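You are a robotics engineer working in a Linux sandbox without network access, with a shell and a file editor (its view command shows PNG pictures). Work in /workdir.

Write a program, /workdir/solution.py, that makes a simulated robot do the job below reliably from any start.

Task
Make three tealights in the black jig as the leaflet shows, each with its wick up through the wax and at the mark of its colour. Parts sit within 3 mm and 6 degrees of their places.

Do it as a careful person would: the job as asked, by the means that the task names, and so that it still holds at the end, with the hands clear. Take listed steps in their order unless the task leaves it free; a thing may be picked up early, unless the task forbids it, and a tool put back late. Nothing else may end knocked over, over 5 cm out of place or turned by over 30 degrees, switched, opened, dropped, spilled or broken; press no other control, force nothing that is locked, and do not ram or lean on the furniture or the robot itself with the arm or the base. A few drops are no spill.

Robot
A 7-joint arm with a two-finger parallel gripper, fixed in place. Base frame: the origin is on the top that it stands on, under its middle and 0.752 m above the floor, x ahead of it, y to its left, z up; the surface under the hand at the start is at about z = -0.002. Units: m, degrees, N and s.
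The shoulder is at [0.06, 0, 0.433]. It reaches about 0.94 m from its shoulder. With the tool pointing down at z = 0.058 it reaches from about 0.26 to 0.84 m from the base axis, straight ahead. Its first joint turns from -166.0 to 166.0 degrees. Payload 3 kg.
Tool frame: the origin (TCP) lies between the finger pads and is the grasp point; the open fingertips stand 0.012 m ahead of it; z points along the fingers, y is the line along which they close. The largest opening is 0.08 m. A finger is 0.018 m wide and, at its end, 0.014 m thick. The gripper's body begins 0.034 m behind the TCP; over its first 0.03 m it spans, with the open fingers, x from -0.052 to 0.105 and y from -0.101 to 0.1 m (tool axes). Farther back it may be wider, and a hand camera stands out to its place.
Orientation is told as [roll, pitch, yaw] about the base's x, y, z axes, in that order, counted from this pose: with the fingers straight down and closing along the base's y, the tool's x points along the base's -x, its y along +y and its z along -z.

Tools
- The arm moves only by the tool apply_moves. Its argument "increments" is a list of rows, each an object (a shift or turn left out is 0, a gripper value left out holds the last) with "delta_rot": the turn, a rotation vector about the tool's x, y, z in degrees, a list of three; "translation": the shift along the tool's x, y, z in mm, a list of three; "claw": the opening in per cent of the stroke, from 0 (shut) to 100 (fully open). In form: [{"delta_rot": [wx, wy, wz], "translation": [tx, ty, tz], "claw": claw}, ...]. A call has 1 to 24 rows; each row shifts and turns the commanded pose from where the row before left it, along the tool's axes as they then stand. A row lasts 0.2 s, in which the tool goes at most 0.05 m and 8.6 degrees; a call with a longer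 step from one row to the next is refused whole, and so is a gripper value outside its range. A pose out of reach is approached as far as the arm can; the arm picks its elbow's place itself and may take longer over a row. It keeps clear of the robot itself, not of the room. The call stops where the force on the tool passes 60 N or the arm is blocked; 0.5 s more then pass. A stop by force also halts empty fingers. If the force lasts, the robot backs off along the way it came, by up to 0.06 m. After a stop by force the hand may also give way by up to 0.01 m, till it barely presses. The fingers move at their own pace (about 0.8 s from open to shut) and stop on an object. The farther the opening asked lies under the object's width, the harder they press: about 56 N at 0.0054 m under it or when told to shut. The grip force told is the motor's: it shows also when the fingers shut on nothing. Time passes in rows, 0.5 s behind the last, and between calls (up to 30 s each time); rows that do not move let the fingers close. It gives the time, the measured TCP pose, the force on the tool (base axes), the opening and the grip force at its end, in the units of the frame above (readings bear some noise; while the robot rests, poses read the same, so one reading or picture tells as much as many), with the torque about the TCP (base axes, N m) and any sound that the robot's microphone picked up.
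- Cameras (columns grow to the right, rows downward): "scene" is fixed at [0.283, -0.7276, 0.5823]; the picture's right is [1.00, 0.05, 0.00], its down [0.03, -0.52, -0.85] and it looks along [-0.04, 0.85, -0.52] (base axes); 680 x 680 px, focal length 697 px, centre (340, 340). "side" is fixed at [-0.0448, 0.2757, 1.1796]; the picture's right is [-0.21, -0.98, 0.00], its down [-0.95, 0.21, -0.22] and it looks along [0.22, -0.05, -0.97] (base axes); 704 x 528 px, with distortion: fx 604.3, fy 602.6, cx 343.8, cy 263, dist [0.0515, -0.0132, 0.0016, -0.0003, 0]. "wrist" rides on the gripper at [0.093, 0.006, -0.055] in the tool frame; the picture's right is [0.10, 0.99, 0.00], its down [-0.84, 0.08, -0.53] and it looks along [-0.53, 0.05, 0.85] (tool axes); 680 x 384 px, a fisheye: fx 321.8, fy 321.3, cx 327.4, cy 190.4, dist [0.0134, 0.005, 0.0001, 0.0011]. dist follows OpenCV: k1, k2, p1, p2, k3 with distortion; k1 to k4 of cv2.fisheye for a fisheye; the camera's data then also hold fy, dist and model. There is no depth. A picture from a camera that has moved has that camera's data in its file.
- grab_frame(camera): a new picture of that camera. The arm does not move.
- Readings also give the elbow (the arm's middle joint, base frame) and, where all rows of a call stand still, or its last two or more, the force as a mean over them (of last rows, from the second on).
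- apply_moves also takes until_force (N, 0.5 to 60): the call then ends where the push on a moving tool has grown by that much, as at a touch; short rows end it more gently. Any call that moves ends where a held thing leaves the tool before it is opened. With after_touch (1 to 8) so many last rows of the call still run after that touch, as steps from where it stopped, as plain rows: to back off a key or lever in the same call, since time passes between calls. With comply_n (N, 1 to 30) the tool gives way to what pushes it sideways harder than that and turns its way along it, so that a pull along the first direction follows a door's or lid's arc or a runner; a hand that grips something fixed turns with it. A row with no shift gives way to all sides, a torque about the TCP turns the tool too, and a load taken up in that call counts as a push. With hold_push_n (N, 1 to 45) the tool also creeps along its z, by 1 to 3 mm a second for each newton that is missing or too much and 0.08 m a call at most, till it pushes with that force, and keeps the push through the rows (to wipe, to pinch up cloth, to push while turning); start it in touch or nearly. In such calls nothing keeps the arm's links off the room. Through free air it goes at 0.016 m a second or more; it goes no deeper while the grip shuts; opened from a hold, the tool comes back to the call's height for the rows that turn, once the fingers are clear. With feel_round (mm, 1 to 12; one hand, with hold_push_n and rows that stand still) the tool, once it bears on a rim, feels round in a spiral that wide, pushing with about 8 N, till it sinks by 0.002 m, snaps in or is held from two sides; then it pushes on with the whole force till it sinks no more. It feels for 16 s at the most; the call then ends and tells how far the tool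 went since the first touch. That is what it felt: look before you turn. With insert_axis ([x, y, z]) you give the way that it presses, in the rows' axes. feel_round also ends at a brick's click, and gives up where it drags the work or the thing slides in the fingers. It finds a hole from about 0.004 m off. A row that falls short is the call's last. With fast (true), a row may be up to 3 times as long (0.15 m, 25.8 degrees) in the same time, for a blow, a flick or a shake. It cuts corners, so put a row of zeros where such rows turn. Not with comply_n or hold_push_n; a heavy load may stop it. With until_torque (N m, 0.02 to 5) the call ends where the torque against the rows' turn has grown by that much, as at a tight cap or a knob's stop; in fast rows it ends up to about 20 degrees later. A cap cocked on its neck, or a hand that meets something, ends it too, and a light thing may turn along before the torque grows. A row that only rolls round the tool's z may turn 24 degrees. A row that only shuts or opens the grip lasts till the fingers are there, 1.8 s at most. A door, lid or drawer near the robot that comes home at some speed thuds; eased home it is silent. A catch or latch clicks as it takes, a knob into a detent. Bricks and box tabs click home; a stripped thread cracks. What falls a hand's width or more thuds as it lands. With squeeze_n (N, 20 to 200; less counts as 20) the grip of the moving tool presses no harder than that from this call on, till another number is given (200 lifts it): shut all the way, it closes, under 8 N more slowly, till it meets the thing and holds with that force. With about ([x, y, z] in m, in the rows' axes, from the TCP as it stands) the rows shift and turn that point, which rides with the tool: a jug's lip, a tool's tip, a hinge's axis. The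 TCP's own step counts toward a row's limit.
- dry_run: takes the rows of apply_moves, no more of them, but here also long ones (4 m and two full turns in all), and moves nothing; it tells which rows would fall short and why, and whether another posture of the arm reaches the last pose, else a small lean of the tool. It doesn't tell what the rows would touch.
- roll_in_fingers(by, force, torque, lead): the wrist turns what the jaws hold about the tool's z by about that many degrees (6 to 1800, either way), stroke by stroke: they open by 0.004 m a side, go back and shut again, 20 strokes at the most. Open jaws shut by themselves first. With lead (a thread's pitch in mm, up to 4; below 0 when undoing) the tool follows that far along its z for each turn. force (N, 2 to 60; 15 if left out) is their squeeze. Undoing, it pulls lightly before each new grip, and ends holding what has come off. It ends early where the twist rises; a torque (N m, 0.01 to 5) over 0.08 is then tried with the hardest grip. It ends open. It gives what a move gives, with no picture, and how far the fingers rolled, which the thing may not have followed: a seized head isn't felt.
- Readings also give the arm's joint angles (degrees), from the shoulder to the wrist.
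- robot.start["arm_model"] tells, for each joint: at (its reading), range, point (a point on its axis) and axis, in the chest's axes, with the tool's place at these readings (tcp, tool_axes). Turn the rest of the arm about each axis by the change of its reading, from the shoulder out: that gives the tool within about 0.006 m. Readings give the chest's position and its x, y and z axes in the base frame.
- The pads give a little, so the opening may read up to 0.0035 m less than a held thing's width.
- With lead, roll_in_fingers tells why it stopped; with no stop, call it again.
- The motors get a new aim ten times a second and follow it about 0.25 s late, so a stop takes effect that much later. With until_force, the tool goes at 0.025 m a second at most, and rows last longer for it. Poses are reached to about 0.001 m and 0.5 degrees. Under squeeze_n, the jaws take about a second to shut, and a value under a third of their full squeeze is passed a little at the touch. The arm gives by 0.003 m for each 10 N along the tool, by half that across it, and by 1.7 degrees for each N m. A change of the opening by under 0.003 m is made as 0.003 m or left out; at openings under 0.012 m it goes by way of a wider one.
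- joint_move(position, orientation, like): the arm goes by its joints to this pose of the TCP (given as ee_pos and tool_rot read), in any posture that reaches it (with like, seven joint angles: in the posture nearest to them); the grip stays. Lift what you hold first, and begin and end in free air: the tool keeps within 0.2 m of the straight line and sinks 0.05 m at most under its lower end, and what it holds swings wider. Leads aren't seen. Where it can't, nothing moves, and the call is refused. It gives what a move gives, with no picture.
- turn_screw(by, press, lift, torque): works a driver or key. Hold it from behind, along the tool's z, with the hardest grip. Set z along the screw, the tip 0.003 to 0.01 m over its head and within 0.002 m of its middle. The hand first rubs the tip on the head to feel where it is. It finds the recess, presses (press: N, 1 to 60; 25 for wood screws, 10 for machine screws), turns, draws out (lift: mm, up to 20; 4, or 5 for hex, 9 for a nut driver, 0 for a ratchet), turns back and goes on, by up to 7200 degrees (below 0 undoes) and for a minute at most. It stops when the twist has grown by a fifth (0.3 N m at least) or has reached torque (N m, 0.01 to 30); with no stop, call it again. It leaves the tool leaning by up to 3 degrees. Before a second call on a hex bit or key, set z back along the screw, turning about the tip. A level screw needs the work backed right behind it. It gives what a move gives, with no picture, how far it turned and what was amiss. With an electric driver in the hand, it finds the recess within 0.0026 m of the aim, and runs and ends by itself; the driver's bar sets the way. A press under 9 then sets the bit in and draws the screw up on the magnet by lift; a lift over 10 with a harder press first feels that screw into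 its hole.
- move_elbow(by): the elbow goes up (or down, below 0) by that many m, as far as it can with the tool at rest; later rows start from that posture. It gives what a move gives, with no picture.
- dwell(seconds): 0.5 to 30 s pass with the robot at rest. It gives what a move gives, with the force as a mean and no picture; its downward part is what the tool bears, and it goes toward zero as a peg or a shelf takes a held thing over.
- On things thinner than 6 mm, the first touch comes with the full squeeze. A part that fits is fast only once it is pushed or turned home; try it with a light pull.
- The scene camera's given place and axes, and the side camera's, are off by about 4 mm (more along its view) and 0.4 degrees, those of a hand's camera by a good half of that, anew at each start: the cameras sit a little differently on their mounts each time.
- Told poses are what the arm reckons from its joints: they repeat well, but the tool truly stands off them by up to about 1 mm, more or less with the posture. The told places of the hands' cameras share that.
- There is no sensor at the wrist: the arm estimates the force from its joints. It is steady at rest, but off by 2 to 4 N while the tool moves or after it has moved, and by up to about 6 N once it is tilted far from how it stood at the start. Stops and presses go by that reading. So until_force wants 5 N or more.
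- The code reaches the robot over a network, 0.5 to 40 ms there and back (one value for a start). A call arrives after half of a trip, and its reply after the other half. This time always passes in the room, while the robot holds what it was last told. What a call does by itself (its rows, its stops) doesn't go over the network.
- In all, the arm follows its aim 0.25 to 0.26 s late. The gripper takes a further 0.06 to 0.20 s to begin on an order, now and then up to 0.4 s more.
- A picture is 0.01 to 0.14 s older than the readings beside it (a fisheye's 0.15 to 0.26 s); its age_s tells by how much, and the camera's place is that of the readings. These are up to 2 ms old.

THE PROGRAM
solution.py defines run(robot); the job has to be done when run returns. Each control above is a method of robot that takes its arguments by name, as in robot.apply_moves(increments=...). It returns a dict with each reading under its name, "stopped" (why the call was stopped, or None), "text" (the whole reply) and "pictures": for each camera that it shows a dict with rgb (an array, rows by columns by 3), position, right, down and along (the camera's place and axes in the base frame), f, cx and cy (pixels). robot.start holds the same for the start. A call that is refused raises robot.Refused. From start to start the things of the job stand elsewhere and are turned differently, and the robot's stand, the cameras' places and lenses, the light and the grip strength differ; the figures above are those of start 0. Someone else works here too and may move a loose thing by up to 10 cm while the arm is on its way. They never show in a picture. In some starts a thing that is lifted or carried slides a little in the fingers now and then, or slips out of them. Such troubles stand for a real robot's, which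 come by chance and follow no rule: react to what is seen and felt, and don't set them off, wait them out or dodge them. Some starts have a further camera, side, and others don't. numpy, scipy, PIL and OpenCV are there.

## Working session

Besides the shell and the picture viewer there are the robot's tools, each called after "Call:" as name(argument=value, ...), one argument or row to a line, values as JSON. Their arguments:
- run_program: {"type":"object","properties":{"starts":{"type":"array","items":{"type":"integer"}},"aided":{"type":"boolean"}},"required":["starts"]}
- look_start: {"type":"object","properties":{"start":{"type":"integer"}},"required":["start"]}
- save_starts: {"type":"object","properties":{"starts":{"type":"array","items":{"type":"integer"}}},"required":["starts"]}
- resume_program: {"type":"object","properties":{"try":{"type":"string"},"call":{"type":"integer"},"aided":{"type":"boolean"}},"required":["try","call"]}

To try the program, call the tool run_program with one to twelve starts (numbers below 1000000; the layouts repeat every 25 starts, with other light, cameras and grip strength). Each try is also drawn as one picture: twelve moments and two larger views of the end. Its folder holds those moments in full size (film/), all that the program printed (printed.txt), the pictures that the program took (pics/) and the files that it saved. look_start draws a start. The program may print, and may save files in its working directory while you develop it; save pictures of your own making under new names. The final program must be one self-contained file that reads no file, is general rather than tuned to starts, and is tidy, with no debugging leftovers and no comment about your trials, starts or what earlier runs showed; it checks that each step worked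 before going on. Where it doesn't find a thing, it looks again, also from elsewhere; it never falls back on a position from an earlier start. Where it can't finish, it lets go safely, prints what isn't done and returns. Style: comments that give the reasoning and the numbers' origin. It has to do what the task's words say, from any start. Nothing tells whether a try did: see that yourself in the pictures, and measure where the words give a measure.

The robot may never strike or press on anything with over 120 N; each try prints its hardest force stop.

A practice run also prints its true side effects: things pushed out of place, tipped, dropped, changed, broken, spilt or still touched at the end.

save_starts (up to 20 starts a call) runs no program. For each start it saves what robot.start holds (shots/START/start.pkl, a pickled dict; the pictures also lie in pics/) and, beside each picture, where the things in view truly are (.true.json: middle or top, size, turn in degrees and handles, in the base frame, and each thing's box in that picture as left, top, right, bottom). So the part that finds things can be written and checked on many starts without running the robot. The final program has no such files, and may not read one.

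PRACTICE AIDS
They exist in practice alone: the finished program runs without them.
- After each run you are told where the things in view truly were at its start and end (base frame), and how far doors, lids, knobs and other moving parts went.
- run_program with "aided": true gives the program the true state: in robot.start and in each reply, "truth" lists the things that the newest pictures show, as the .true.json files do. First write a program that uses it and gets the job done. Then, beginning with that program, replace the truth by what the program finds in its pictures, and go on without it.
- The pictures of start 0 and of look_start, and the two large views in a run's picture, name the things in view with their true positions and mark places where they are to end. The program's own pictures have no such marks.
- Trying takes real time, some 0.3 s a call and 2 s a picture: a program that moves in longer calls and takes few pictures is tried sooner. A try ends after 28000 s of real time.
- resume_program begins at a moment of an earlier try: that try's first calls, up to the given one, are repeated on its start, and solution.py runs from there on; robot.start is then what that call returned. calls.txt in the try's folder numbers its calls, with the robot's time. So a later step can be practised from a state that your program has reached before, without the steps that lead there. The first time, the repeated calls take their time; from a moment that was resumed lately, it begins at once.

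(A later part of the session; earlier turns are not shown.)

```bash
cd /workdir && cat src/10_view.py src/20_shapes.py
```

```text
# ---------------------------------------------------------------------------------
# Pictures
# ---------------------------------------------------------------------------------

def sample(image, pixels, how=cv2.INTER_LINEAR):
    """Values of an image at a 2-d array of (column, row) positions."""
    return cv2.remap(image, pixels.astype(np.float32), None, how,
                     borderMode=cv2.BORDER_REPLICATE)


def chroma(rgb):
    """Red against green and yellow against blue, as log ratios, which shade leaves alone."""
    r, g, b = np.moveaxis(np.log(np.asarray(rgb, np.float32) + 8), -1, 0)
    return np.stack([r - g, (r + g) / 2 - b], -1)


class Mount:
    """The wrist camera's place on the hand: as told, and the correction found for it."""

    def __init__(self, picture, tcp, axes):
        self.offset = axes.T @ (picture["position"] - tcp)
        self.axes = axes.T @ np.column_stack([picture[k] for k in ("right", "down", "along")])
        self.correct(np.zeros(6))

    def correct(self, error):
        self.error, self.shift, self.twist = error, error[:3], turn(error[3:])


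class View:
    """One fisheye picture of the wrist camera, with the hand's state when it was taken."""

    # Brightness and two colour differences. Colour counts more, as shadows have none.
    CHANNELS = np.array([[1 / 3, 1 / 3, 1 / 3], [1, -1, 0], [0.5, 0.5, -1]], np.float32)

    def __init__(self, picture, mount, gap):
        self.rgb = np.ascontiguousarray(picture["rgb"], np.uint8)
        self.mount, self.wobble = mount, 0.6 * MM  # how far its place may be off
        u, _, v = np.linalg.svd(np.column_stack([picture[k] for k in ("right", "down", "along")]))
        self.told_axes, self.told_place = u @ v, np.array(picture["position"], float)
        self.focal = np.array([picture["f"], picture["fy"]])
        self.centre = np.array([picture["cx"], picture["cy"]])
        self.dist = picture["dist"]
        self.tool = self.told_axes @ mount.axes.T
        self.tcp = self.told_place - self.tool @ mount.offset
        self.smooth = cv2.GaussianBlur(self.rgb.astype(np.float32) @ self.CHANNELS.T, (0, 0), 0.7)

        # Usable pixels: inside the lens's circle, and not behind the fingers or the palm.
        rows, columns = np.indices(self.rgb.shape[:2])
        outer = np.hypot(columns - self.centre[0], rows - self.centre[1]) > 300
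        black = outer & (self.smooth[..., 0] < 10)
        self.usable = 1 - cv2.dilate(black.astype(np.uint8), np.ones((9, 9), np.uint8))
        self.usable[[0, 1, -2, -1]] = self.usable[:, [0, 1, -2, -1]] = 0
        for side in (-1, 1):
            pad = lattice([-10, 10], [-2, 16], [-8, 13.5])
            shank = np.vstack([lattice([-11, 11], [2, 17], [-5]),
                               lattice([-12, 12], [-1, 29], [-25, -45])])
            for block in (pad, shank):
                block = (block * MM + [0, gap / 2, 0]) * [1, side, 1]
                self.hide(self.tcp + block @ self.tool.T)
        for y in range(-100, 100, 20):
            self.hide(self.tcp + lattice([-22, 22], [y, y + 20], [-31, -60]) * MM @ self.tool.T)

    @property
    def place(self):
        return self.told_place + self.told_axes @ self.mount.shift

    @property
    def axes(self):
        return self.told_axes @ self.mount.twist

    def project(self, points):
        local = (points - self.place) @ self.axes
        off_axis = np.hypot(local[..., 0], local[..., 1]) + 1e-12
        angle = np.arctan2(off_axis, local[..., 2])
        bent = angle * np.polyval([*self.dist[::-1], 1.0], angle ** 2)
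        return local[..., :2] * (bent / off_axis)[..., None] * self.focal + self.centre

    def hide(self, points):
        """Leave out the pixels that the convex hull of these points covers."""
        hull = cv2.convexHull(np.round(self.project(points)).astype(np.int32))
        cv2.fillConvexPoly(self.usable, hull, 0)

    def without(self, parts):
        """This view, less what these parts hide."""
        view = copy(self)
        view.usable = self.usable.copy()
        for part in parts:
            view.hide(part.hull(1.5 * MM))
        return view

    def shows(self, points, pixels=None):
        """Which points fall on usable pixels and aren't hidden by the robot's plate."""
        pixels = self.project(points) if pixels is None else pixels
        column, row = np.moveaxis(np.round(pixels).astype(int), -1, 0)
        rows, columns = self.usable.shape
        shown = self.usable[np.clip(row, 0, rows - 1), np.clip(column, 0, columns - 1)] > 0
        sight = self.place - points
        for height in PLATE[:, 2]:
            if self.place[2] > height:
                crossing = points + sight * ((height - points[..., 2]) / sight[..., 2])[..., None]
                inside = (crossing > PLATE[0] - 3 * MM) & (crossing < PLATE[1] + 3 * MM)
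                shown &= ~(inside[..., 0] & inside[..., 1])
        return shown

    def colours(self, points):
        """The colours at those of the points that the picture shows."""
        return sample(self.rgb, self.project(points)[None])[0][self.shows(points)]

    def trace(self, outline):
        """An outline's pixels, normals, half widths and weights in this picture."""
        pixels = self.project(outline[:, :3])
        along = (self.project(outline[:, :3] + 0.01 * outline[:, 3:6]) - pixels) / 0.01
        normals = unit(along[:, ::-1] * [1, -1])
        halves = outline[:, 6] * self.focal[0] / np.linalg.norm(outline[:, :3] - self.place, axis=1)
        weights = outline[:, 7] * np.linalg.norm(along, axis=1) * self.shows(outline[:, :3], pixels)
        return pixels, normals, halves, weights

    def edges_near(self, pixels, normals, halves, reach):
        """How far along each normal the best edge lies, and how clear it is (0 to 1).

        A point with a half width looks for a line instead: two opposite edges, which
        blur keeps at least 1.2 pixels from its middle.
        """
        steps = np.arange(-reach - 0.5, reach + 0.75, 0.5)
        spots = pixels[:, None] + steps[:, None] * normals[:, None]
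        across, along = normals[:, None], normals[:, None, ::-1] * [1, -1]
        flank = np.where(halves > 0, (halves ** 3 + 1.2 ** 3) ** (1 / 3), 0)[:, None, None] * across

        def slope(at, way):
            return sum(sample(self.smooth, at + side + way / 2, cv2.INTER_CUBIC)
                       - sample(self.smooth, at + side - way / 2, cv2.INTER_CUBIC)
                       for side in (-0.7 * along, 0.7 * along)) / 2

        power = np.sum(slope(spots - flank, across) * slope(spots + flank, across), -1)
        power *= np.where(halves > 0, -1, 1)[:, None]
        power -= 3 * np.sum(slope(spots + flank, along) ** 2, -1)  # none at 30 degrees askew
        strength = np.sqrt(np.maximum(power, 0))
        before, here, after = strength[:, :-2], strength[:, 1:-1], strength[:, 2:]
        # Grain and wood figure make slopes of up to about 1.5 levels + 2 % per pixel.
        noise = 1.5 + 0.02 * sample(self.smooth, pixels[:, None])[..., 0]
        clarity = here ** 2 / (here ** 2 + noise ** 2) * ((here >= before) & (here > after))
        merit = clarity * here ** 0.5 * np.exp(-0.5 * (steps[1:-1] / reach) ** 2)
        best = np.arange(len(pixels)), merit.argmax(1)
        bend = np.maximum(2 * here[best] - before[best] - after[best], 1e-6)
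        fraction = np.clip(0.25 * (after[best] - before[best]) / bend, -0.25, 0.25)
        return steps[1:-1][best[1]] + fraction, clarity[best]


# ---------------------------------------------------------------------------------
# Shapes, and fitting their outlines to pictures
# ---------------------------------------------------------------------------------
# An outline has one row for each short piece of edge: its middle (3), its run (3),
# half its width if it is a thin line, and a weight that is 0 where it is hidden.

def pieces(points, runs, weight=1.0, half=0.0):
    outline = np.empty((len(points), 8))
    outline[:, :3], outline[:, 3:6], outline[:, 6], outline[:, 7] = points, runs, half, weight
    return outline


def line(start, end, count, weight=1.0, half=0.0):
    run = (end - start) / count
    return pieces(start + np.arange(0.5, count)[:, None] * run, run, weight, half)


def circle(centre, axes, radius, count, weight=1.0, half=0.0):
    angles = np.arange(0.5, count) * 2 * np.pi / count
    runs = heading(angles + np.pi / 2) @ axes.T * 2 * np.pi * radius / count
    return pieces(centre + radius * heading(angles) @ axes.T, runs, weight, half)


def seen_through(outline, eye, axis, centre, radius):
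    """The outline without what lies behind a round opening and doesn't show through it."""
    depth, sight = (centre - outline[:, :3]) @ axis, eye - outline[:, :3]
    crossing = outline[:, :3] + sight * (depth / np.maximum(sight @ axis, 1e-6))[:, None]
    outline[:, 7] *= (depth < 0) | (np.linalg.norm(crossing - centre, axis=1) < radius)
    return outline


@dataclass(eq=False)
class Part:
    """A cup, wick or wax blank. Its axis points to what should be its top."""
    kind: str
    centre: np.ndarray
    axis: np.ndarray
    scale: float
    colour: str = ""
    mouth: tuple = ()  # centre and radius of the level opening that it sits in, if any
    match: float = 0.0
    evidence: float = 0.0

    @property
    def radius(self):
        return RADIUS[self.kind] * self.scale

    @property
    def height(self):
        return HEIGHT[self.kind] * self.scale

    @property
    def top(self):
        return self.centre + self.axis * self.height / 2

    @property
    def foot(self):
        return self.centre - self.axis * self.height / 2

    @property
    def tilt(self):
        return np.arccos(np.clip(self.axis[2], -1, 1))

    @property
    def width(self):
        """What the fingers close on."""
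        return 2 * (ROD_RADIUS * self.scale if self.kind == "wick" else self.radius)

    def suits(self, seat):
        return (self.kind, self.colour) == (seat.kind, seat.colour)

    def varied(self, change):
        """Shifted by the first three numbers, its axis nudged by the other three."""
        return replace(self, centre=self.centre + change[:3], axis=unit(self.axis + change[3:]))

    def carried(self, axes, shift):
        """Turned by these axes about the origin, then shifted."""
        return replace(self, centre=axes @ self.centre + shift, axis=axes @ self.axis, mouth=())

    def hull(self, margin=0.0):
        ring = heading(np.arange(16) * np.pi / 8) @ frame_on(self.axis).T
        return np.vstack([self.foot - margin * self.axis + (self.radius + margin) * ring,
                          self.top + margin * self.axis + (self.width / 2 + margin) * ring])

    def distance(self, points):
        """From points to the part's surface."""
        height = (points - self.foot) @ self.axis
        out = np.sqrt(np.maximum(np.sum((points - self.foot) ** 2, -1) - height ** 2, 0))

        def to_cylinder(radius, length):
            return np.hypot(np.maximum(out - radius, 0), height - np.clip(height, 0, length))

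        return np.minimum(to_cylinder(self.width / 2, self.height),
                          to_cylinder(self.radius, TAB_HEIGHT))

    def outline(self, eye):
        outline = self.free_outline(eye)
        return seen_through(outline, eye, UP, *self.mouth) if self.mouth else outline

    def free_outline(self, eye):
        toward = eye - self.centre
        rise = toward @ self.axis
        out = np.linalg.norm(toward - rise * self.axis)
        front = unit(toward - rise * self.axis)
        axes = np.column_stack([front, np.cross(self.axis, front), self.axis])
        if self.kind == "wick":
            rod = ROD_RADIUS * self.scale
            return np.vstack([  # in a cup the tab doesn't show: it is steel on steel
                circle(self.foot + TAB_HEIGHT / 2 * self.axis, axes, self.radius, 20, not self.mouth),
                line(self.foot + 0.2 * self.height * self.axis, self.top, 14, 2.0, rod),
                line(self.top - rod * axes[:, 1], self.top + rod * axes[:, 1], 1)])

        # A cup's outside mirrors what is round it, so its sides and its foot count for less.
        outside = 0.6 if self.kind == "cup" else 1.0
        graze = np.arccos(min(1.0, self.radius / max(out, 1e-9)))
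        right, left = self.radius * heading(np.array([graze, -graze])) @ axes.T
        outline = [line(self.foot + right, self.top + right, 5, outside * (graze > 0)),
                   line(self.top + left, self.foot + left, 5, outside * (graze > 0))]
        for sign, end in ((1, self.top), (-1, self.foot)):
            facing = sign * rise > self.height / 2
            edge = circle(end, axes, self.radius, 36)
            spokes = (edge[:, :3] - end) / self.radius
            near = spokes @ front > np.cos(graze)
            if self.kind == "cup":
                edge[:, 7] = 1.0 if facing else outside / 2 * near
                edge[:, :3] += -CUP_WALL / 2 * spokes if sign > 0 else CUP_FILLET * self.axis
            else:
                # Wax shows its silhouette only, made by one or the other edge of the chamfer.
                edge[:, 7] = near != facing
                flat = np.abs(unit(np.cross(edge[:, 3:6], eye - edge[:, :3])) @ self.axis) > 0.707
                edge[:, :3] -= WAX_CHAMFER * np.where(flat[:, None], spokes, sign * self.axis)
                hole = (WAX_HOLE if sign > 0 else WAX_FUNNEL) * self.scale
                outline.append(circle(end, axes, hole, 10, 1.5 * facing))
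            outline.append(edge)
        if self.kind == "cup":
            ring = circle(self.foot + 1.5 * CUP_FLOOR * self.axis, axes, CUP_RING * self.scale, 20, 1, 0.4 * MM)
            outline.append(seen_through(ring, eye, self.axis, self.top, self.radius - 2 * MM))
        return np.vstack(outline)


@dataclass(eq=False)
class Jig:
    """The jig, placed by the middle of its top face. Its pockets are numbered along its x."""
    centre: np.ndarray
    yaw: float
    scale: float
    match: float = 0.0
    evidence: float = 0.0

    @property
    def axes(self):
        return turn(self.yaw * UP)

    @property
    def marks(self):
        return np.array([self.point(x, MARK_Y) for x in (-PITCH, 0, PITCH)])

    def point(self, x, y):
        return self.centre + self.scale * self.axes @ [x, y, 0]

    def pocket(self, slot):
        return self.point((slot - 1) * PITCH, POCKET_Y)

    def varied(self, change):
        return Jig(self.centre + change[:3], self.yaw + change[3], self.scale + change[4])

    def distance(self, points):
        half = JIG_SIZE * self.scale / 2
        local = (points - self.centre) @ self.axes + half[2] * UP
        return np.linalg.norm(np.maximum(np.abs(local) - half, 0), axis=-1)

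    def outline(self, _eye):
        outline = JIG_OUTLINE.copy()
        outline[:, :3] = self.centre + self.scale * outline[:, :3] @ self.axes.T
        outline[:, 3:6] = self.scale * outline[:, 3:6] @ self.axes.T
        return outline


def rectangle(centre, size, weight):
    corners = [centre + np.array([a * size[0] / 2, b * size[1] / 2, 0])
               for a, b in ((1, 1), (-1, 1), (-1, -1), (1, -1), (1, 1))]
    return np.vstack([line(a, b, int(np.sqrt(np.linalg.norm(b - a) / MM) * 1.3), weight)
                      for a, b in zip(corners, corners[1:])])


# The bright marks are the surest edges; the others are black on black in places.
JIG_OUTLINE = np.vstack(
    [rectangle([0, 0, 0], JIG_SIZE, 0.3)]
    + [rectangle([x, MARK_Y, MARK_RISE], MARK_SIZE, 1.0) for x in (-PITCH, 0, PITCH)]
    + [circle([x, POCKET_Y, 0], np.eye(3), POCKET_RADIUS, 24, 0.2) for x in (-PITCH, 0, PITCH)])


def fit(shape, views, spread, reaches=(5, 3, 2, 1.5), mount_spread=()):
    """Move a shape till its outline lies on the edges in all the views.

    spread is how far each of its numbers may be off (0 holds it), or a matrix of such
    changes; reaches are the pixels searched in each round. With mount_spread, the
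    camera's correction is fitted along with it. The result's match is the share of its
    outline that was found, and its evidence the length found beyond chance.
    """
    mount, count = views[0].mount, np.shape(spread)[-1]
    error = mount.error
    basis = spread if np.ndim(spread) == 2 else np.diag([*spread, *mount_spread])
    basis = basis[basis.any(1)]
    # The arm stands a little off its told pose, so each of several views may shift by itself.
    wobble = np.repeat([views[0].wobble, 0.2 * DEG], 3) * (len(views) > 1)

    def realise(x):
        change = x @ basis
        if len(mount_spread):
            mount.correct(error + change[count:])
        return shape.varied(change[:count])

    def shifted(outline, by):
        shift = by[:3] + (outline[:, :3] - shape.centre) @ np.cross(by[3:], np.eye(3))
        return np.hstack([outline[:, :3] + shift, outline[:, 3:]])

    def measure(k, view, reach):
        """In one view: the offsets to the edges, their slopes by x, and how much each counts."""
        (swell, *own), common = len(basis) + 7 * k + np.arange(7), x[:len(basis)]
        outline = shifted(realise(common).outline(view.place), x[own] * wobble)
        pixels, normals, halves, weights = view.trace(outline)
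        offsets, clarity = view.edges_near(pixels, normals, halves, reach)
        nudged = [view.project(shifted(outline, by)[:, :3]) for by in 1e-3 * np.diag(wobble)]
        for nudge in 1e-3 * np.eye(len(basis)):
            outline = shifted(realise(common + nudge).outline(view.place), x[own] * wobble)
            nudged.append(view.project(outline[:, :3]))
        slopes = np.zeros((len(pixels), len(x)))
        slopes[:, [*own, *range(len(basis))]] = np.sum((nudged - pixels) * normals, -1).T / 1e-3
        # Glare and blur make a thing look larger or smaller by about half a pixel.
        slopes[:, swell] = 0.5 * (halves == 0)
        offsets -= slopes[:, swell] * x[swell]
        pixel_size = np.linalg.norm(outline[:, :3] - view.place, axis=1) / view.focal[0]
        return offsets, slopes, weights, clarity, halves > 0, pixel_size

    x = np.zeros(len(basis) + 7 * len(views))
    for reach in reaches:
        offsets, slopes, weights, clarity, thin, pixel_size = (
            np.concatenate(m) for m in zip(*(measure(k, view, reach) for k, view in enumerate(views))))
        step = np.zeros(len(x))
        for tolerance in reach * np.array([1.0, 0.5, 0.35, 0.25, 0.25]):
            # Edges of other things fade out as outliers; 2 pixels of edge count as one reading.
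            trust = weights * clarity / 2 / (1 + ((offsets - slopes @ step) / tolerance) ** 2) ** 2
            step = np.linalg.solve((slopes.T * trust) @ slopes + np.eye(len(x)),
                                   (slopes.T * trust) @ offsets - x)
        x = x + step
    found = weights * clarity * np.exp(-0.5 * ((offsets - slopes @ step) / 0.6) ** 2)
    # Lines and edges have to show both: a board's edge looks like a rod without its tab,
    # and a cup upside down like one without its ring.
    match = min(factor * found[group].sum() / (weights[group].sum() + 5)
                for group, factor in ((thin, 1.5), (~thin, 1.5), (slice(None), 1.0))
                if weights[group].sum() >= 0.15 * weights.sum())
    evidence = (found - weights / 4) @ pixel_size / len(views)  # a quarter finds an edge by chance
    return replace(realise(x[:len(basis)]), match=match, evidence=evidence)
```

```bash
cd /workdir && cat src/30_find.py src/40_room.py
```

```text
# ---------------------------------------------------------------------------------
# Finding the jig and the parts
# ---------------------------------------------------------------------------------

def level_grid(centre, reach, cell):
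    """A level square of points, as an image whose rows go along x and columns along y."""
    steps = np.arange(-round(reach / cell), round(reach / cell) + 1) * cell
    return centre + lattice(steps, steps, [0.0]).reshape(len(steps), len(steps), 3)


def best_views(views, point, count, room=25 * MM):
    """The nearest views that show a point with its surroundings, from different sides."""
    around = point + room * heading(np.arange(6) * np.pi / 3)
    chosen = []
    for view in sorted(views, key=lambda v: np.linalg.norm(v.place - point)):
        sight = unit(view.place - point)
        if view.shows(around).all() and all(
                sight @ unit(other.place - point) < np.cos(8 * DEG) for other in chosen):
            chosen.append(view)
    return chosen[:count]


def guess_jigs(view):
    """The jig, both ways round, wherever a view shows three bright marks in a row on black."""
    cell = 1.5 * MM
    grid = level_grid(np.array([*view.place[:2], JIG_SIZE[2]]), 0.45, cell)
    pixels = view.project(grid)
    bright = cv2.GaussianBlur(sample(view.rgb, pixels).max(2).astype(np.float32), (0, 0), 0.7)
    ground = cv2.morphologyEx(bright, cv2.MORPH_OPEN, np.ones((17, 17)))  # wider than a mark
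    peak = cv2.dilate(bright, np.ones((5, 5)))
    blobs = (bright > 1.3 * ground + 5) & (2 * bright > ground + peak) & view.shows(grid, pixels)
    blobs = cv2.morphologyEx(blobs.astype(np.uint8), cv2.MORPH_OPEN, np.ones((5, 5)))
    _, _, stats, middles = cv2.connectedComponentsWithStats(blobs)
    sizes = stats[:, cv2.CC_STAT_AREA] * cell ** 2 / MARK_SIZE.prod()
    marks = [grid[0, 0] + [row * cell, column * cell, 0]
             for column, row in middles[(sizes > 0.5) & (sizes < 1.6)]]
    for a, b in combinations(marks, 2):
        scale, middle = np.linalg.norm(b - a) / (2 * PITCH), (a + b) / 2
        if 0.8 < scale < 1.2 and min(np.linalg.norm(mark - middle) for mark in marks) < 5 * MM:
            for yaw in np.arctan2(*(b - a)[1::-1]) + np.array([0, np.pi]):
                yield Jig(middle - scale * MARK_Y * heading(yaw + np.pi / 2), yaw, scale)


def find_jig(views):
    """The jig, or None. The leaflet's drawings of it fail, as they don't lie level in all views."""
    guesses = []
    for view in views:
        for jig in guess_jigs(view):
            if sum(np.abs(other.marks - jig.marks).max() < 0.02 for other in guesses) < 2:
                guesses.append(jig)
    fitted = [fit(jig, seen, [0.01, 0.01, 0.01, 0.1, 0.05], (7, 5, 3, 2, 1.5))
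              for jig in guesses if len(seen := best_views(views, jig.centre, 4, 50 * MM)) >= 2]
    return max((jig for jig in fitted if jig.match > 0.3), key=lambda jig: jig.match, default=None)


def calibrate(jig, views):
    """Fit the jig and the camera's correction together: to the marks' middles, then to all edges."""
    mount, sightings = views[0].mount, []
    spread = np.array([0.02, 0.02, 0.01, 0.1, 0.05] + [2.5 * MM, 2.5 * MM, 4 * MM] + [0.25 * DEG] * 3)
    for view in views:
        sightings += [(view, view.project(guess.marks)) for guess in guess_jigs(view)
                      if np.abs(guess.marks - jig.marks).max() < 0.04]

    def misses(x):
        mount.correct((x * spread)[5:])
        marks = jig.varied(x * spread).marks
        return np.concatenate([x] + [(view.project(marks) - pixels).ravel() for view, pixels in sightings])

    change = least_squares(misses, np.zeros(len(spread)), loss="soft_l1").x * spread
    mount.correct(change[5:])
    return fit(jig.varied(change), views, spread[:5], (6, 4, 3, 2, 1.5), spread[5:])


def median_colour(views, points):
    colours = [colour for view in views for colour in view.colours(points)]
    return np.median(colours, 0) if colours else np.zeros(3)


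def read_marks(jig, views):
    """The colour name of each pocket, and each colour's chroma in this light ("" is grey)."""
    def tint(x):
        spots = lattice(np.linspace(-8, 8, 5), np.linspace(-4, 4, 3)) * MM + [x, MARK_Y]
        seen = best_views(views, jig.point(x, MARK_Y), 6)
        return chroma(median_colour(seen, np.array([jig.point(*spot) for spot in spots])))

    tints = [tint(x) for x in (-PITCH, 0, PITCH)]
    redness = np.argsort(np.argsort([t[0] for t in tints]))
    names = [COLOURS[rank] for rank in redness]
    return names, {**dict(zip(names, tints)), "": (tint(-PITCH / 2) + tint(PITCH / 2)) / 2}


def edge_field(view, grid):
    """The edges that a view shows on a grid of points.

    Gives their clarity (0 to 1), their doubled direction as a complex number of that
    size, and where the view shows the grid at all.
    """
    pixels = view.project(grid)
    middle = grid[grid.shape[0] // 2, grid.shape[1] // 2]
    density = (np.linalg.norm(grid[0, 1] - grid[0, 0]) * view.focal[0]
               / np.linalg.norm(middle - view.place))  # pixels to a cell
    image = sample(cv2.GaussianBlur(view.smooth, (0, 0), 0.45 * density), pixels)
    down, right = (cv2.Scharr(image, -1, *order) / 32 for order in ((0, 1), (1, 0)))
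    direction = np.sum((down + 1j * right) ** 2, -1)
    power = np.sum(down ** 2 + right ** 2, -1)
    shown = cv2.erode(view.shows(grid, pixels).astype(np.uint8), np.ones((3, 3)))
    gain = shown / (power + (2 + 0.03 * image[..., 0]) ** 2)
    return power * gain, direction * gain, shown


def likely_spots(views, centre, reach):
    """Places where edges of all directions crowd together, as at a small thing; best first."""
    cell = 1.5 * MM
    grid = level_grid(centre, reach, cell)
    total, weights = np.zeros((2,) + grid.shape[:2], np.float32)
    for view in views:
        # Beyond 60 degrees from straight down, a view is too flat to be of use.
        span = 1.75 * (view.place[2] - centre[2])
        low, high = (np.clip((view.place[:2] + side - grid[0, 0, :2]) / cell, 0, len(grid)).astype(int)
                     for side in (-span, span))
        if min(high - low) < 20:
            continue
        window = slice(low[0], high[0]), slice(low[1], high[1])
        clarity, direction, shown = edge_field(view, grid[window])
        blur = [cv2.GaussianBlur(a, (0, 0), 8 * MM / cell)
                for a in (np.abs(direction) * clarity, direction.real * clarity, direction.imag * clarity)]
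        weight = (cv2.erode(shown, np.ones((15, 15)))
                  / np.sum((grid[window] - view.place) ** 2, -1) ** 3)
        total[window] += weight * (blur[0] - np.hypot(blur[1], blur[2]))
        weights[window] += weight
    crowding = cv2.GaussianBlur(total / (weights + 1e-6), (0, 0), 3 * MM / cell)
    peaks = (crowding == cv2.dilate(crowding, np.ones((17, 17)))) & (crowding > 0.025)
    return grid[peaks][np.argsort(-crowding[peaks])]


def resting_axes(kind):
    """Ways a part may lie: upright, propped on a board's edge, on its side, or upside down."""
    tilts = ((0, 1), (25, 12), (80, 32), (99, 32), (115, 32)) if kind == "wick" else (
        (0, 1), (30, 10), (60, 12), (90, 16), (150, 8), (180, 1))
    return [np.cos(tilt * DEG) * UP + np.sin(tilt * DEG) * way
            for tilt, count in tilts for way in heading(np.arange(count) * 2 * np.pi / count)]


def guess_parts(views, spot, floors, scale):
    """For each kind of part, the poses near a spot whose outlines meet the most edges."""
    size = 75
    steps = np.arange(-size, size + 1) * MM
    shifts = lattice(*[np.arange(-28, 29, 2) * MM] * 2, np.array(floors) - floors[0])
    patches = []
    for view in views:
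        # A patch square to the line of sight, 1 mm to a cell: there a small shift of the
        # part only shifts its outline, so one outline serves for all shifts.
        axes = frame_on(unit(view.place - spot))
        grid = spot + (lattice(steps, steps) @ axes[:, :2].T).reshape(len(steps), -1, 3)
        direction = ndimage.gaussian_filter(edge_field(view, grid)[1], 1.0)
        moves = np.round(shifts @ axes[:, :2] / MM).astype(int) @ [len(steps), 1]
        moves, which = np.unique(moves, return_inverse=True)
        patches.append((view.place, axes, direction.ravel(), moves, which))

    guesses = []
    for kind in RADIUS:
        scored = []
        for axis in resting_axes(kind):
            part = Part(kind, spot, axis, scale)
            part.centre = spot + (floors[0] - part.hull()[:, 2].min()) * UP
            score, length = np.zeros(len(shifts)), 0.0
            for eye, axes, direction, moves, which in patches:
                outline = part.outline(eye)
                outline = outline[outline[:, 7] > 0]
                local, distance = (outline[:, :3] - spot) @ axes, np.linalg.norm(eye - spot)
                cells = local[:, :2] * distance / (distance - local[:, 2:]) / MM + size
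                cells = np.round(cells).astype(int) @ [len(steps), 1]
                runs = outline[:, 3:6] @ axes[:, :2] @ [1, 1j] / MM
                wanted = -outline[:, 7] * np.conj(runs) ** 2 / (np.abs(runs) + 1e-9)
                found = direction.take(moves[:, None] + cells, mode="clip")
                score += (found @ wanted.astype(np.complex64)).real[which]
                length += np.abs(wanted).sum()
            part.centre = part.centre + shifts[score.argmax()]
            scored.append((score.max() / length, part))
        others = sorted(scored[1:], key=lambda entry: -entry[0])[:3]
        guesses += [part for score, part in scored[:1] + others if score > 0.17]
    return guesses


def refit_held(part, view):
    """A held part as one picture shows it. It may have slid or swung between the pads."""
    x, y, z = view.tool.T
    swing = np.cross(y, part.axis)
    steady = fit(part, [view], block_diag(np.eye(3) * MM, 1.5 * DEG * swing))
    slid = [fit(part.varied(np.concatenate([(across * x + along * z) * MM, angle * DEG * swing])), [view],
                block_diag([3 * MM * x, MM * y, 3 * MM * z], 5 * DEG * swing), (9, 6, 4, 2.5, 1.5))
            for across, along, angle in lattice([-5, 0, 5], [-1, 3, 7], [-12, 0, 12])]
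    # A slide has to fit clearly better, the more so the farther it is.
    return max([steady, *slid], key=lambda fitted: fitted.match - 0.08 * (fitted is not steady)
               - 0.01 * np.linalg.norm(fitted.centre - part.centre) / MM)


# ---------------------------------------------------------------------------------
# The room: what the arm has to keep clear of
# ---------------------------------------------------------------------------------

def stereo_points(left, right):
    """Points on the textured surfaces that two views with a like line of sight both show."""
    focal, rows, columns, span = 260.0, 340, 720, 192
    across = unit(right.place - left.place)
    ahead = left.axes[:, 2] + right.axes[:, 2]
    ahead = unit(ahead - (ahead @ across) * across)
    row, column = np.indices((rows, columns + span))
    rays = (ahead + across * (column[..., None] - span - columns / 2) / focal
            + np.cross(ahead, across) * (row[..., None] - rows / 2) / focal)
    images, usable = [], []
    for view in (left, right):
        pixels = view.project(view.place + rays)
        image = sample(view.rgb, pixels).astype(np.float32)
        images.append(np.uint8(np.log(image / 20 + 1) * 97))  # the exposure drops out of slopes
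        usable.append(cv2.erode(sample(view.usable, pixels, cv2.INTER_NEAREST), np.ones((7, 7))))
    shift = cv2.StereoSGBM_create(0, span, 5, P1=500, P2=2500, disp12MaxDiff=1, uniquenessRatio=15,
                                  speckleWindowSize=100, speckleRange=1).compute(*images) / 16
    other = np.stack([column - shift, row], -1)

    # Keep a match only where both pictures have the same clear pattern along the baseline.
    # An edge within 30 degrees of the baseline matches itself anywhere.
    smooth = [cv2.GaussianBlur(image.astype(np.float32), (0, 0), 1) for image in images]
    a, b, c = (cv2.Scharr(smooth[k], -1, *order) / 32 for k, *order in ((0, 1, 0), (1, 1, 0), (0, 0, 1)))
    b = sample(b, other)
    ab, aa, bb, cc = (cv2.blur(np.sum(p * q, -1), (7, 7)) for p, q in ((a, b), (a, a), (b, b), (c, c)))
    good = ((shift > 10) & (2 * ab > 0.8 * (aa + bb)) & (np.sum(a * b, -1) > 20) & (3 * aa > cc)
            & (usable[0] > 0) & (sample(usable[1], other, cv2.INTER_NEAREST) > 0))
    depth = focal * np.linalg.norm(right.place - left.place) / shift[good]
    return left.place + rays[good] * depth[:, None]


class Room:
    """The table with its boards, and the heights of what stands on it, as maps round the base."""

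    REACH, CELL, FINE, LAYERS = 1.1, 10 * MM, 2.5 * MM, 60
    OWN_SPACE = 0.52  # the arm starts anywhere within this radius, so no wall is nearer

    def __init__(self):
        self.tops = np.zeros(level_grid(SHOULDER, self.REACH, self.CELL).shape[:2])
        self.table = self.bare = self.on_table = self.field = None

    def index(self, points, cell):
        cells = (points[..., :2] - SHOULDER[:2] + self.REACH) / cell
        return tuple(np.moveaxis(np.round(np.clip(cells, 0, 2 * self.REACH / cell)), -1, 0).astype(int))

    def find_table(self, views, jig, grey):
        """The table lies a jig's height under the jig's top, and has the colour seen round it."""
        self.table = jig.centre[2] - JIG_SIZE[2] * jig.scale
        around = np.array([jig.point(*p[:2]) for p in rectangle([0, 0, 0], JIG_SIZE + 0.06, 1)])
        around[:, 2] = self.table
        green = chroma(median_colour(views, around)) - grey
        grid = level_grid(SHOULDER + (self.table + BOARD_HEIGHT) * UP, self.REACH, self.FINE)
        votes = np.zeros(grid.shape[:2])
        for view in views:
            window = tuple(slice(*ends) for ends in self.index(view.place + [[-0.8], [0.8]], self.FINE))
            pixels = view.project(grid[window])
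            tint = sample(chroma(cv2.GaussianBlur(view.rgb, (0, 0), 1)), pixels) - grey
            tint = (tint @ [1, 1j]) / (green @ [1, 1j])  # 0 for grey, 1 for the table's green
            alike = (tint.real > 0.4) & (tint.real < 2.2) & (np.abs(tint.imag) < 0.6)
            votes[window] += ((alike - 0.5) * view.shows(grid[window], pixels)
                              / np.sum((grid[window] - view.place) ** 2, -1) ** 3)
        bare = cv2.morphologyEx(np.uint8(votes > 0), cv2.MORPH_OPEN, np.ones((5, 5)))
        _, labels, stats, _ = cv2.connectedComponentsWithStats(bare)
        wide = bare & (stats[:, cv2.CC_STAT_AREA] * self.FINE ** 2 > 0.02)[labels]
        hull = cv2.convexHull(cv2.findNonZero(wide))
        self.on_table = cv2.fillConvexPoly(np.zeros_like(bare), hull, 1) > 0
        # What isn't bare table counts as board, unless it is as small as a part.
        boards = cv2.dilate(cv2.erode(1 - bare, np.ones((25, 25))), np.ones((51, 51)))
        self.bare = cv2.erode(bare | (1 - boards), np.ones((3, 3))) > 0

    def measure_clutter(self, views):
        """The height map, from what at least two pairs of neighbouring views agree on."""
        hit, votes = np.zeros((2, *self.tops.shape, self.LAYERS), np.uint8)
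        for left, right in zip(views, views[1:]):
            if (0.04 < np.linalg.norm(left.place - right.place) < 0.2
                    and left.axes[:, 2] @ right.axes[:, 2] > np.cos(25 * DEG)):
                points = stereo_points(left, right)
                layers = np.clip(np.round(points[:, 2] / self.CELL), 0, self.LAYERS - 1).astype(int)
                counts = np.zeros(hit.shape, int)
                np.add.at(counts, (*self.index(points, self.CELL), layers), 1)
                hit |= counts >= 3
                votes += ndimage.maximum_filter(counts >= 3, 3)
        self.tops = np.max(hit * (votes >= 2) * np.arange(self.LAYERS), -1) * self.CELL

    def rebuild(self, known):
        """Work out the distances to the clutter. Known shapes are wiped: they are exact, and move."""
        grid = level_grid(SHOULDER, self.REACH, self.CELL)
        for shape in known:
            grid[..., 2] = shape.centre[2]
            self.tops[(shape.distance(grid) < 25 * MM) & (self.tops < self.table + 75 * MM)] = 0
        # Low readings may be errors at a board's edge, so they count only beside higher ones.
        solid = (self.tops > self.table + 35 * MM) & (ndimage.grey_dilation(self.tops, 5) > self.table + 65 * MM)
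        solid &= ~np.all((grid > PLATE[0] - 0.02)[..., :2] & (grid < PLATE[1] + 0.02)[..., :2], -1)
        labels, count = ndimage.label(solid, np.ones((3, 3)))
        peaks = ndimage.maximum(self.tops, labels, np.arange(count + 1))
        slim = np.bincount(labels.ravel()) < 60  # a slim thing is taken to be as high all over
        tops = np.where(solid, np.where(slim[labels], peaks[labels], self.tops), -1)
        tops = ndimage.grey_closing(tops, 7)  # blank paper between the leaflet's drawings
        tall = np.where(tops > 0.18, tops + 0.03, -1)  # its top runs out of the pictures
        tops = np.maximum(tops, ndimage.grey_dilation(tall, 3))
        # Beyond the table's edge there may be a wall or a rack.
        tops[~self.on_table[self.index(grid, self.FINE)]
             & (np.linalg.norm((grid - SHOULDER)[..., :2], axis=-1) > self.OWN_SPACE)] = np.inf
        free = np.arange(self.LAYERS) * self.CELL > tops[..., None] + MM
        self.field = (ndimage.distance_transform_edt(free) * self.CELL).astype(np.float32)

    def floor(self, points):
        return self.table + BOARD_HEIGHT * ~self.bare[self.index(points, self.FINE)]

    def floor_under(self, part):
        return self.table + BOARD_HEIGHT * (part.hull()[:, 2].min() > self.table + BOARD_HEIGHT / 2)

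    def distance(self, points):
        """From points to the clutter or the robot's stand, less what those are unsure by."""
        cells = (points - SHOULDER + [self.REACH, self.REACH, 0]) / self.CELL
        clutter = ndimage.map_coordinates(self.field, np.moveaxis(cells, -1, 0), order=1, mode="nearest")
        plate = np.linalg.norm(points - np.clip(points, *PLATE), axis=-1)
        column = np.linalg.norm(points - np.clip(points, SHOULDER, SHOULDER + 0.45 * UP), axis=-1)
        pole = np.linalg.norm(points[..., :2] - POLE, axis=-1)
        clutter = np.maximum(clutter - 10 * MM, (clutter - 4 * MM) / 5)  # 4 mm will do in need
        return np.min([clutter, plate - 5 * MM,
                       column - COLUMN_RADIUS - 10 * MM, pole - POLE_RADIUS - 10 * MM], 0)
```

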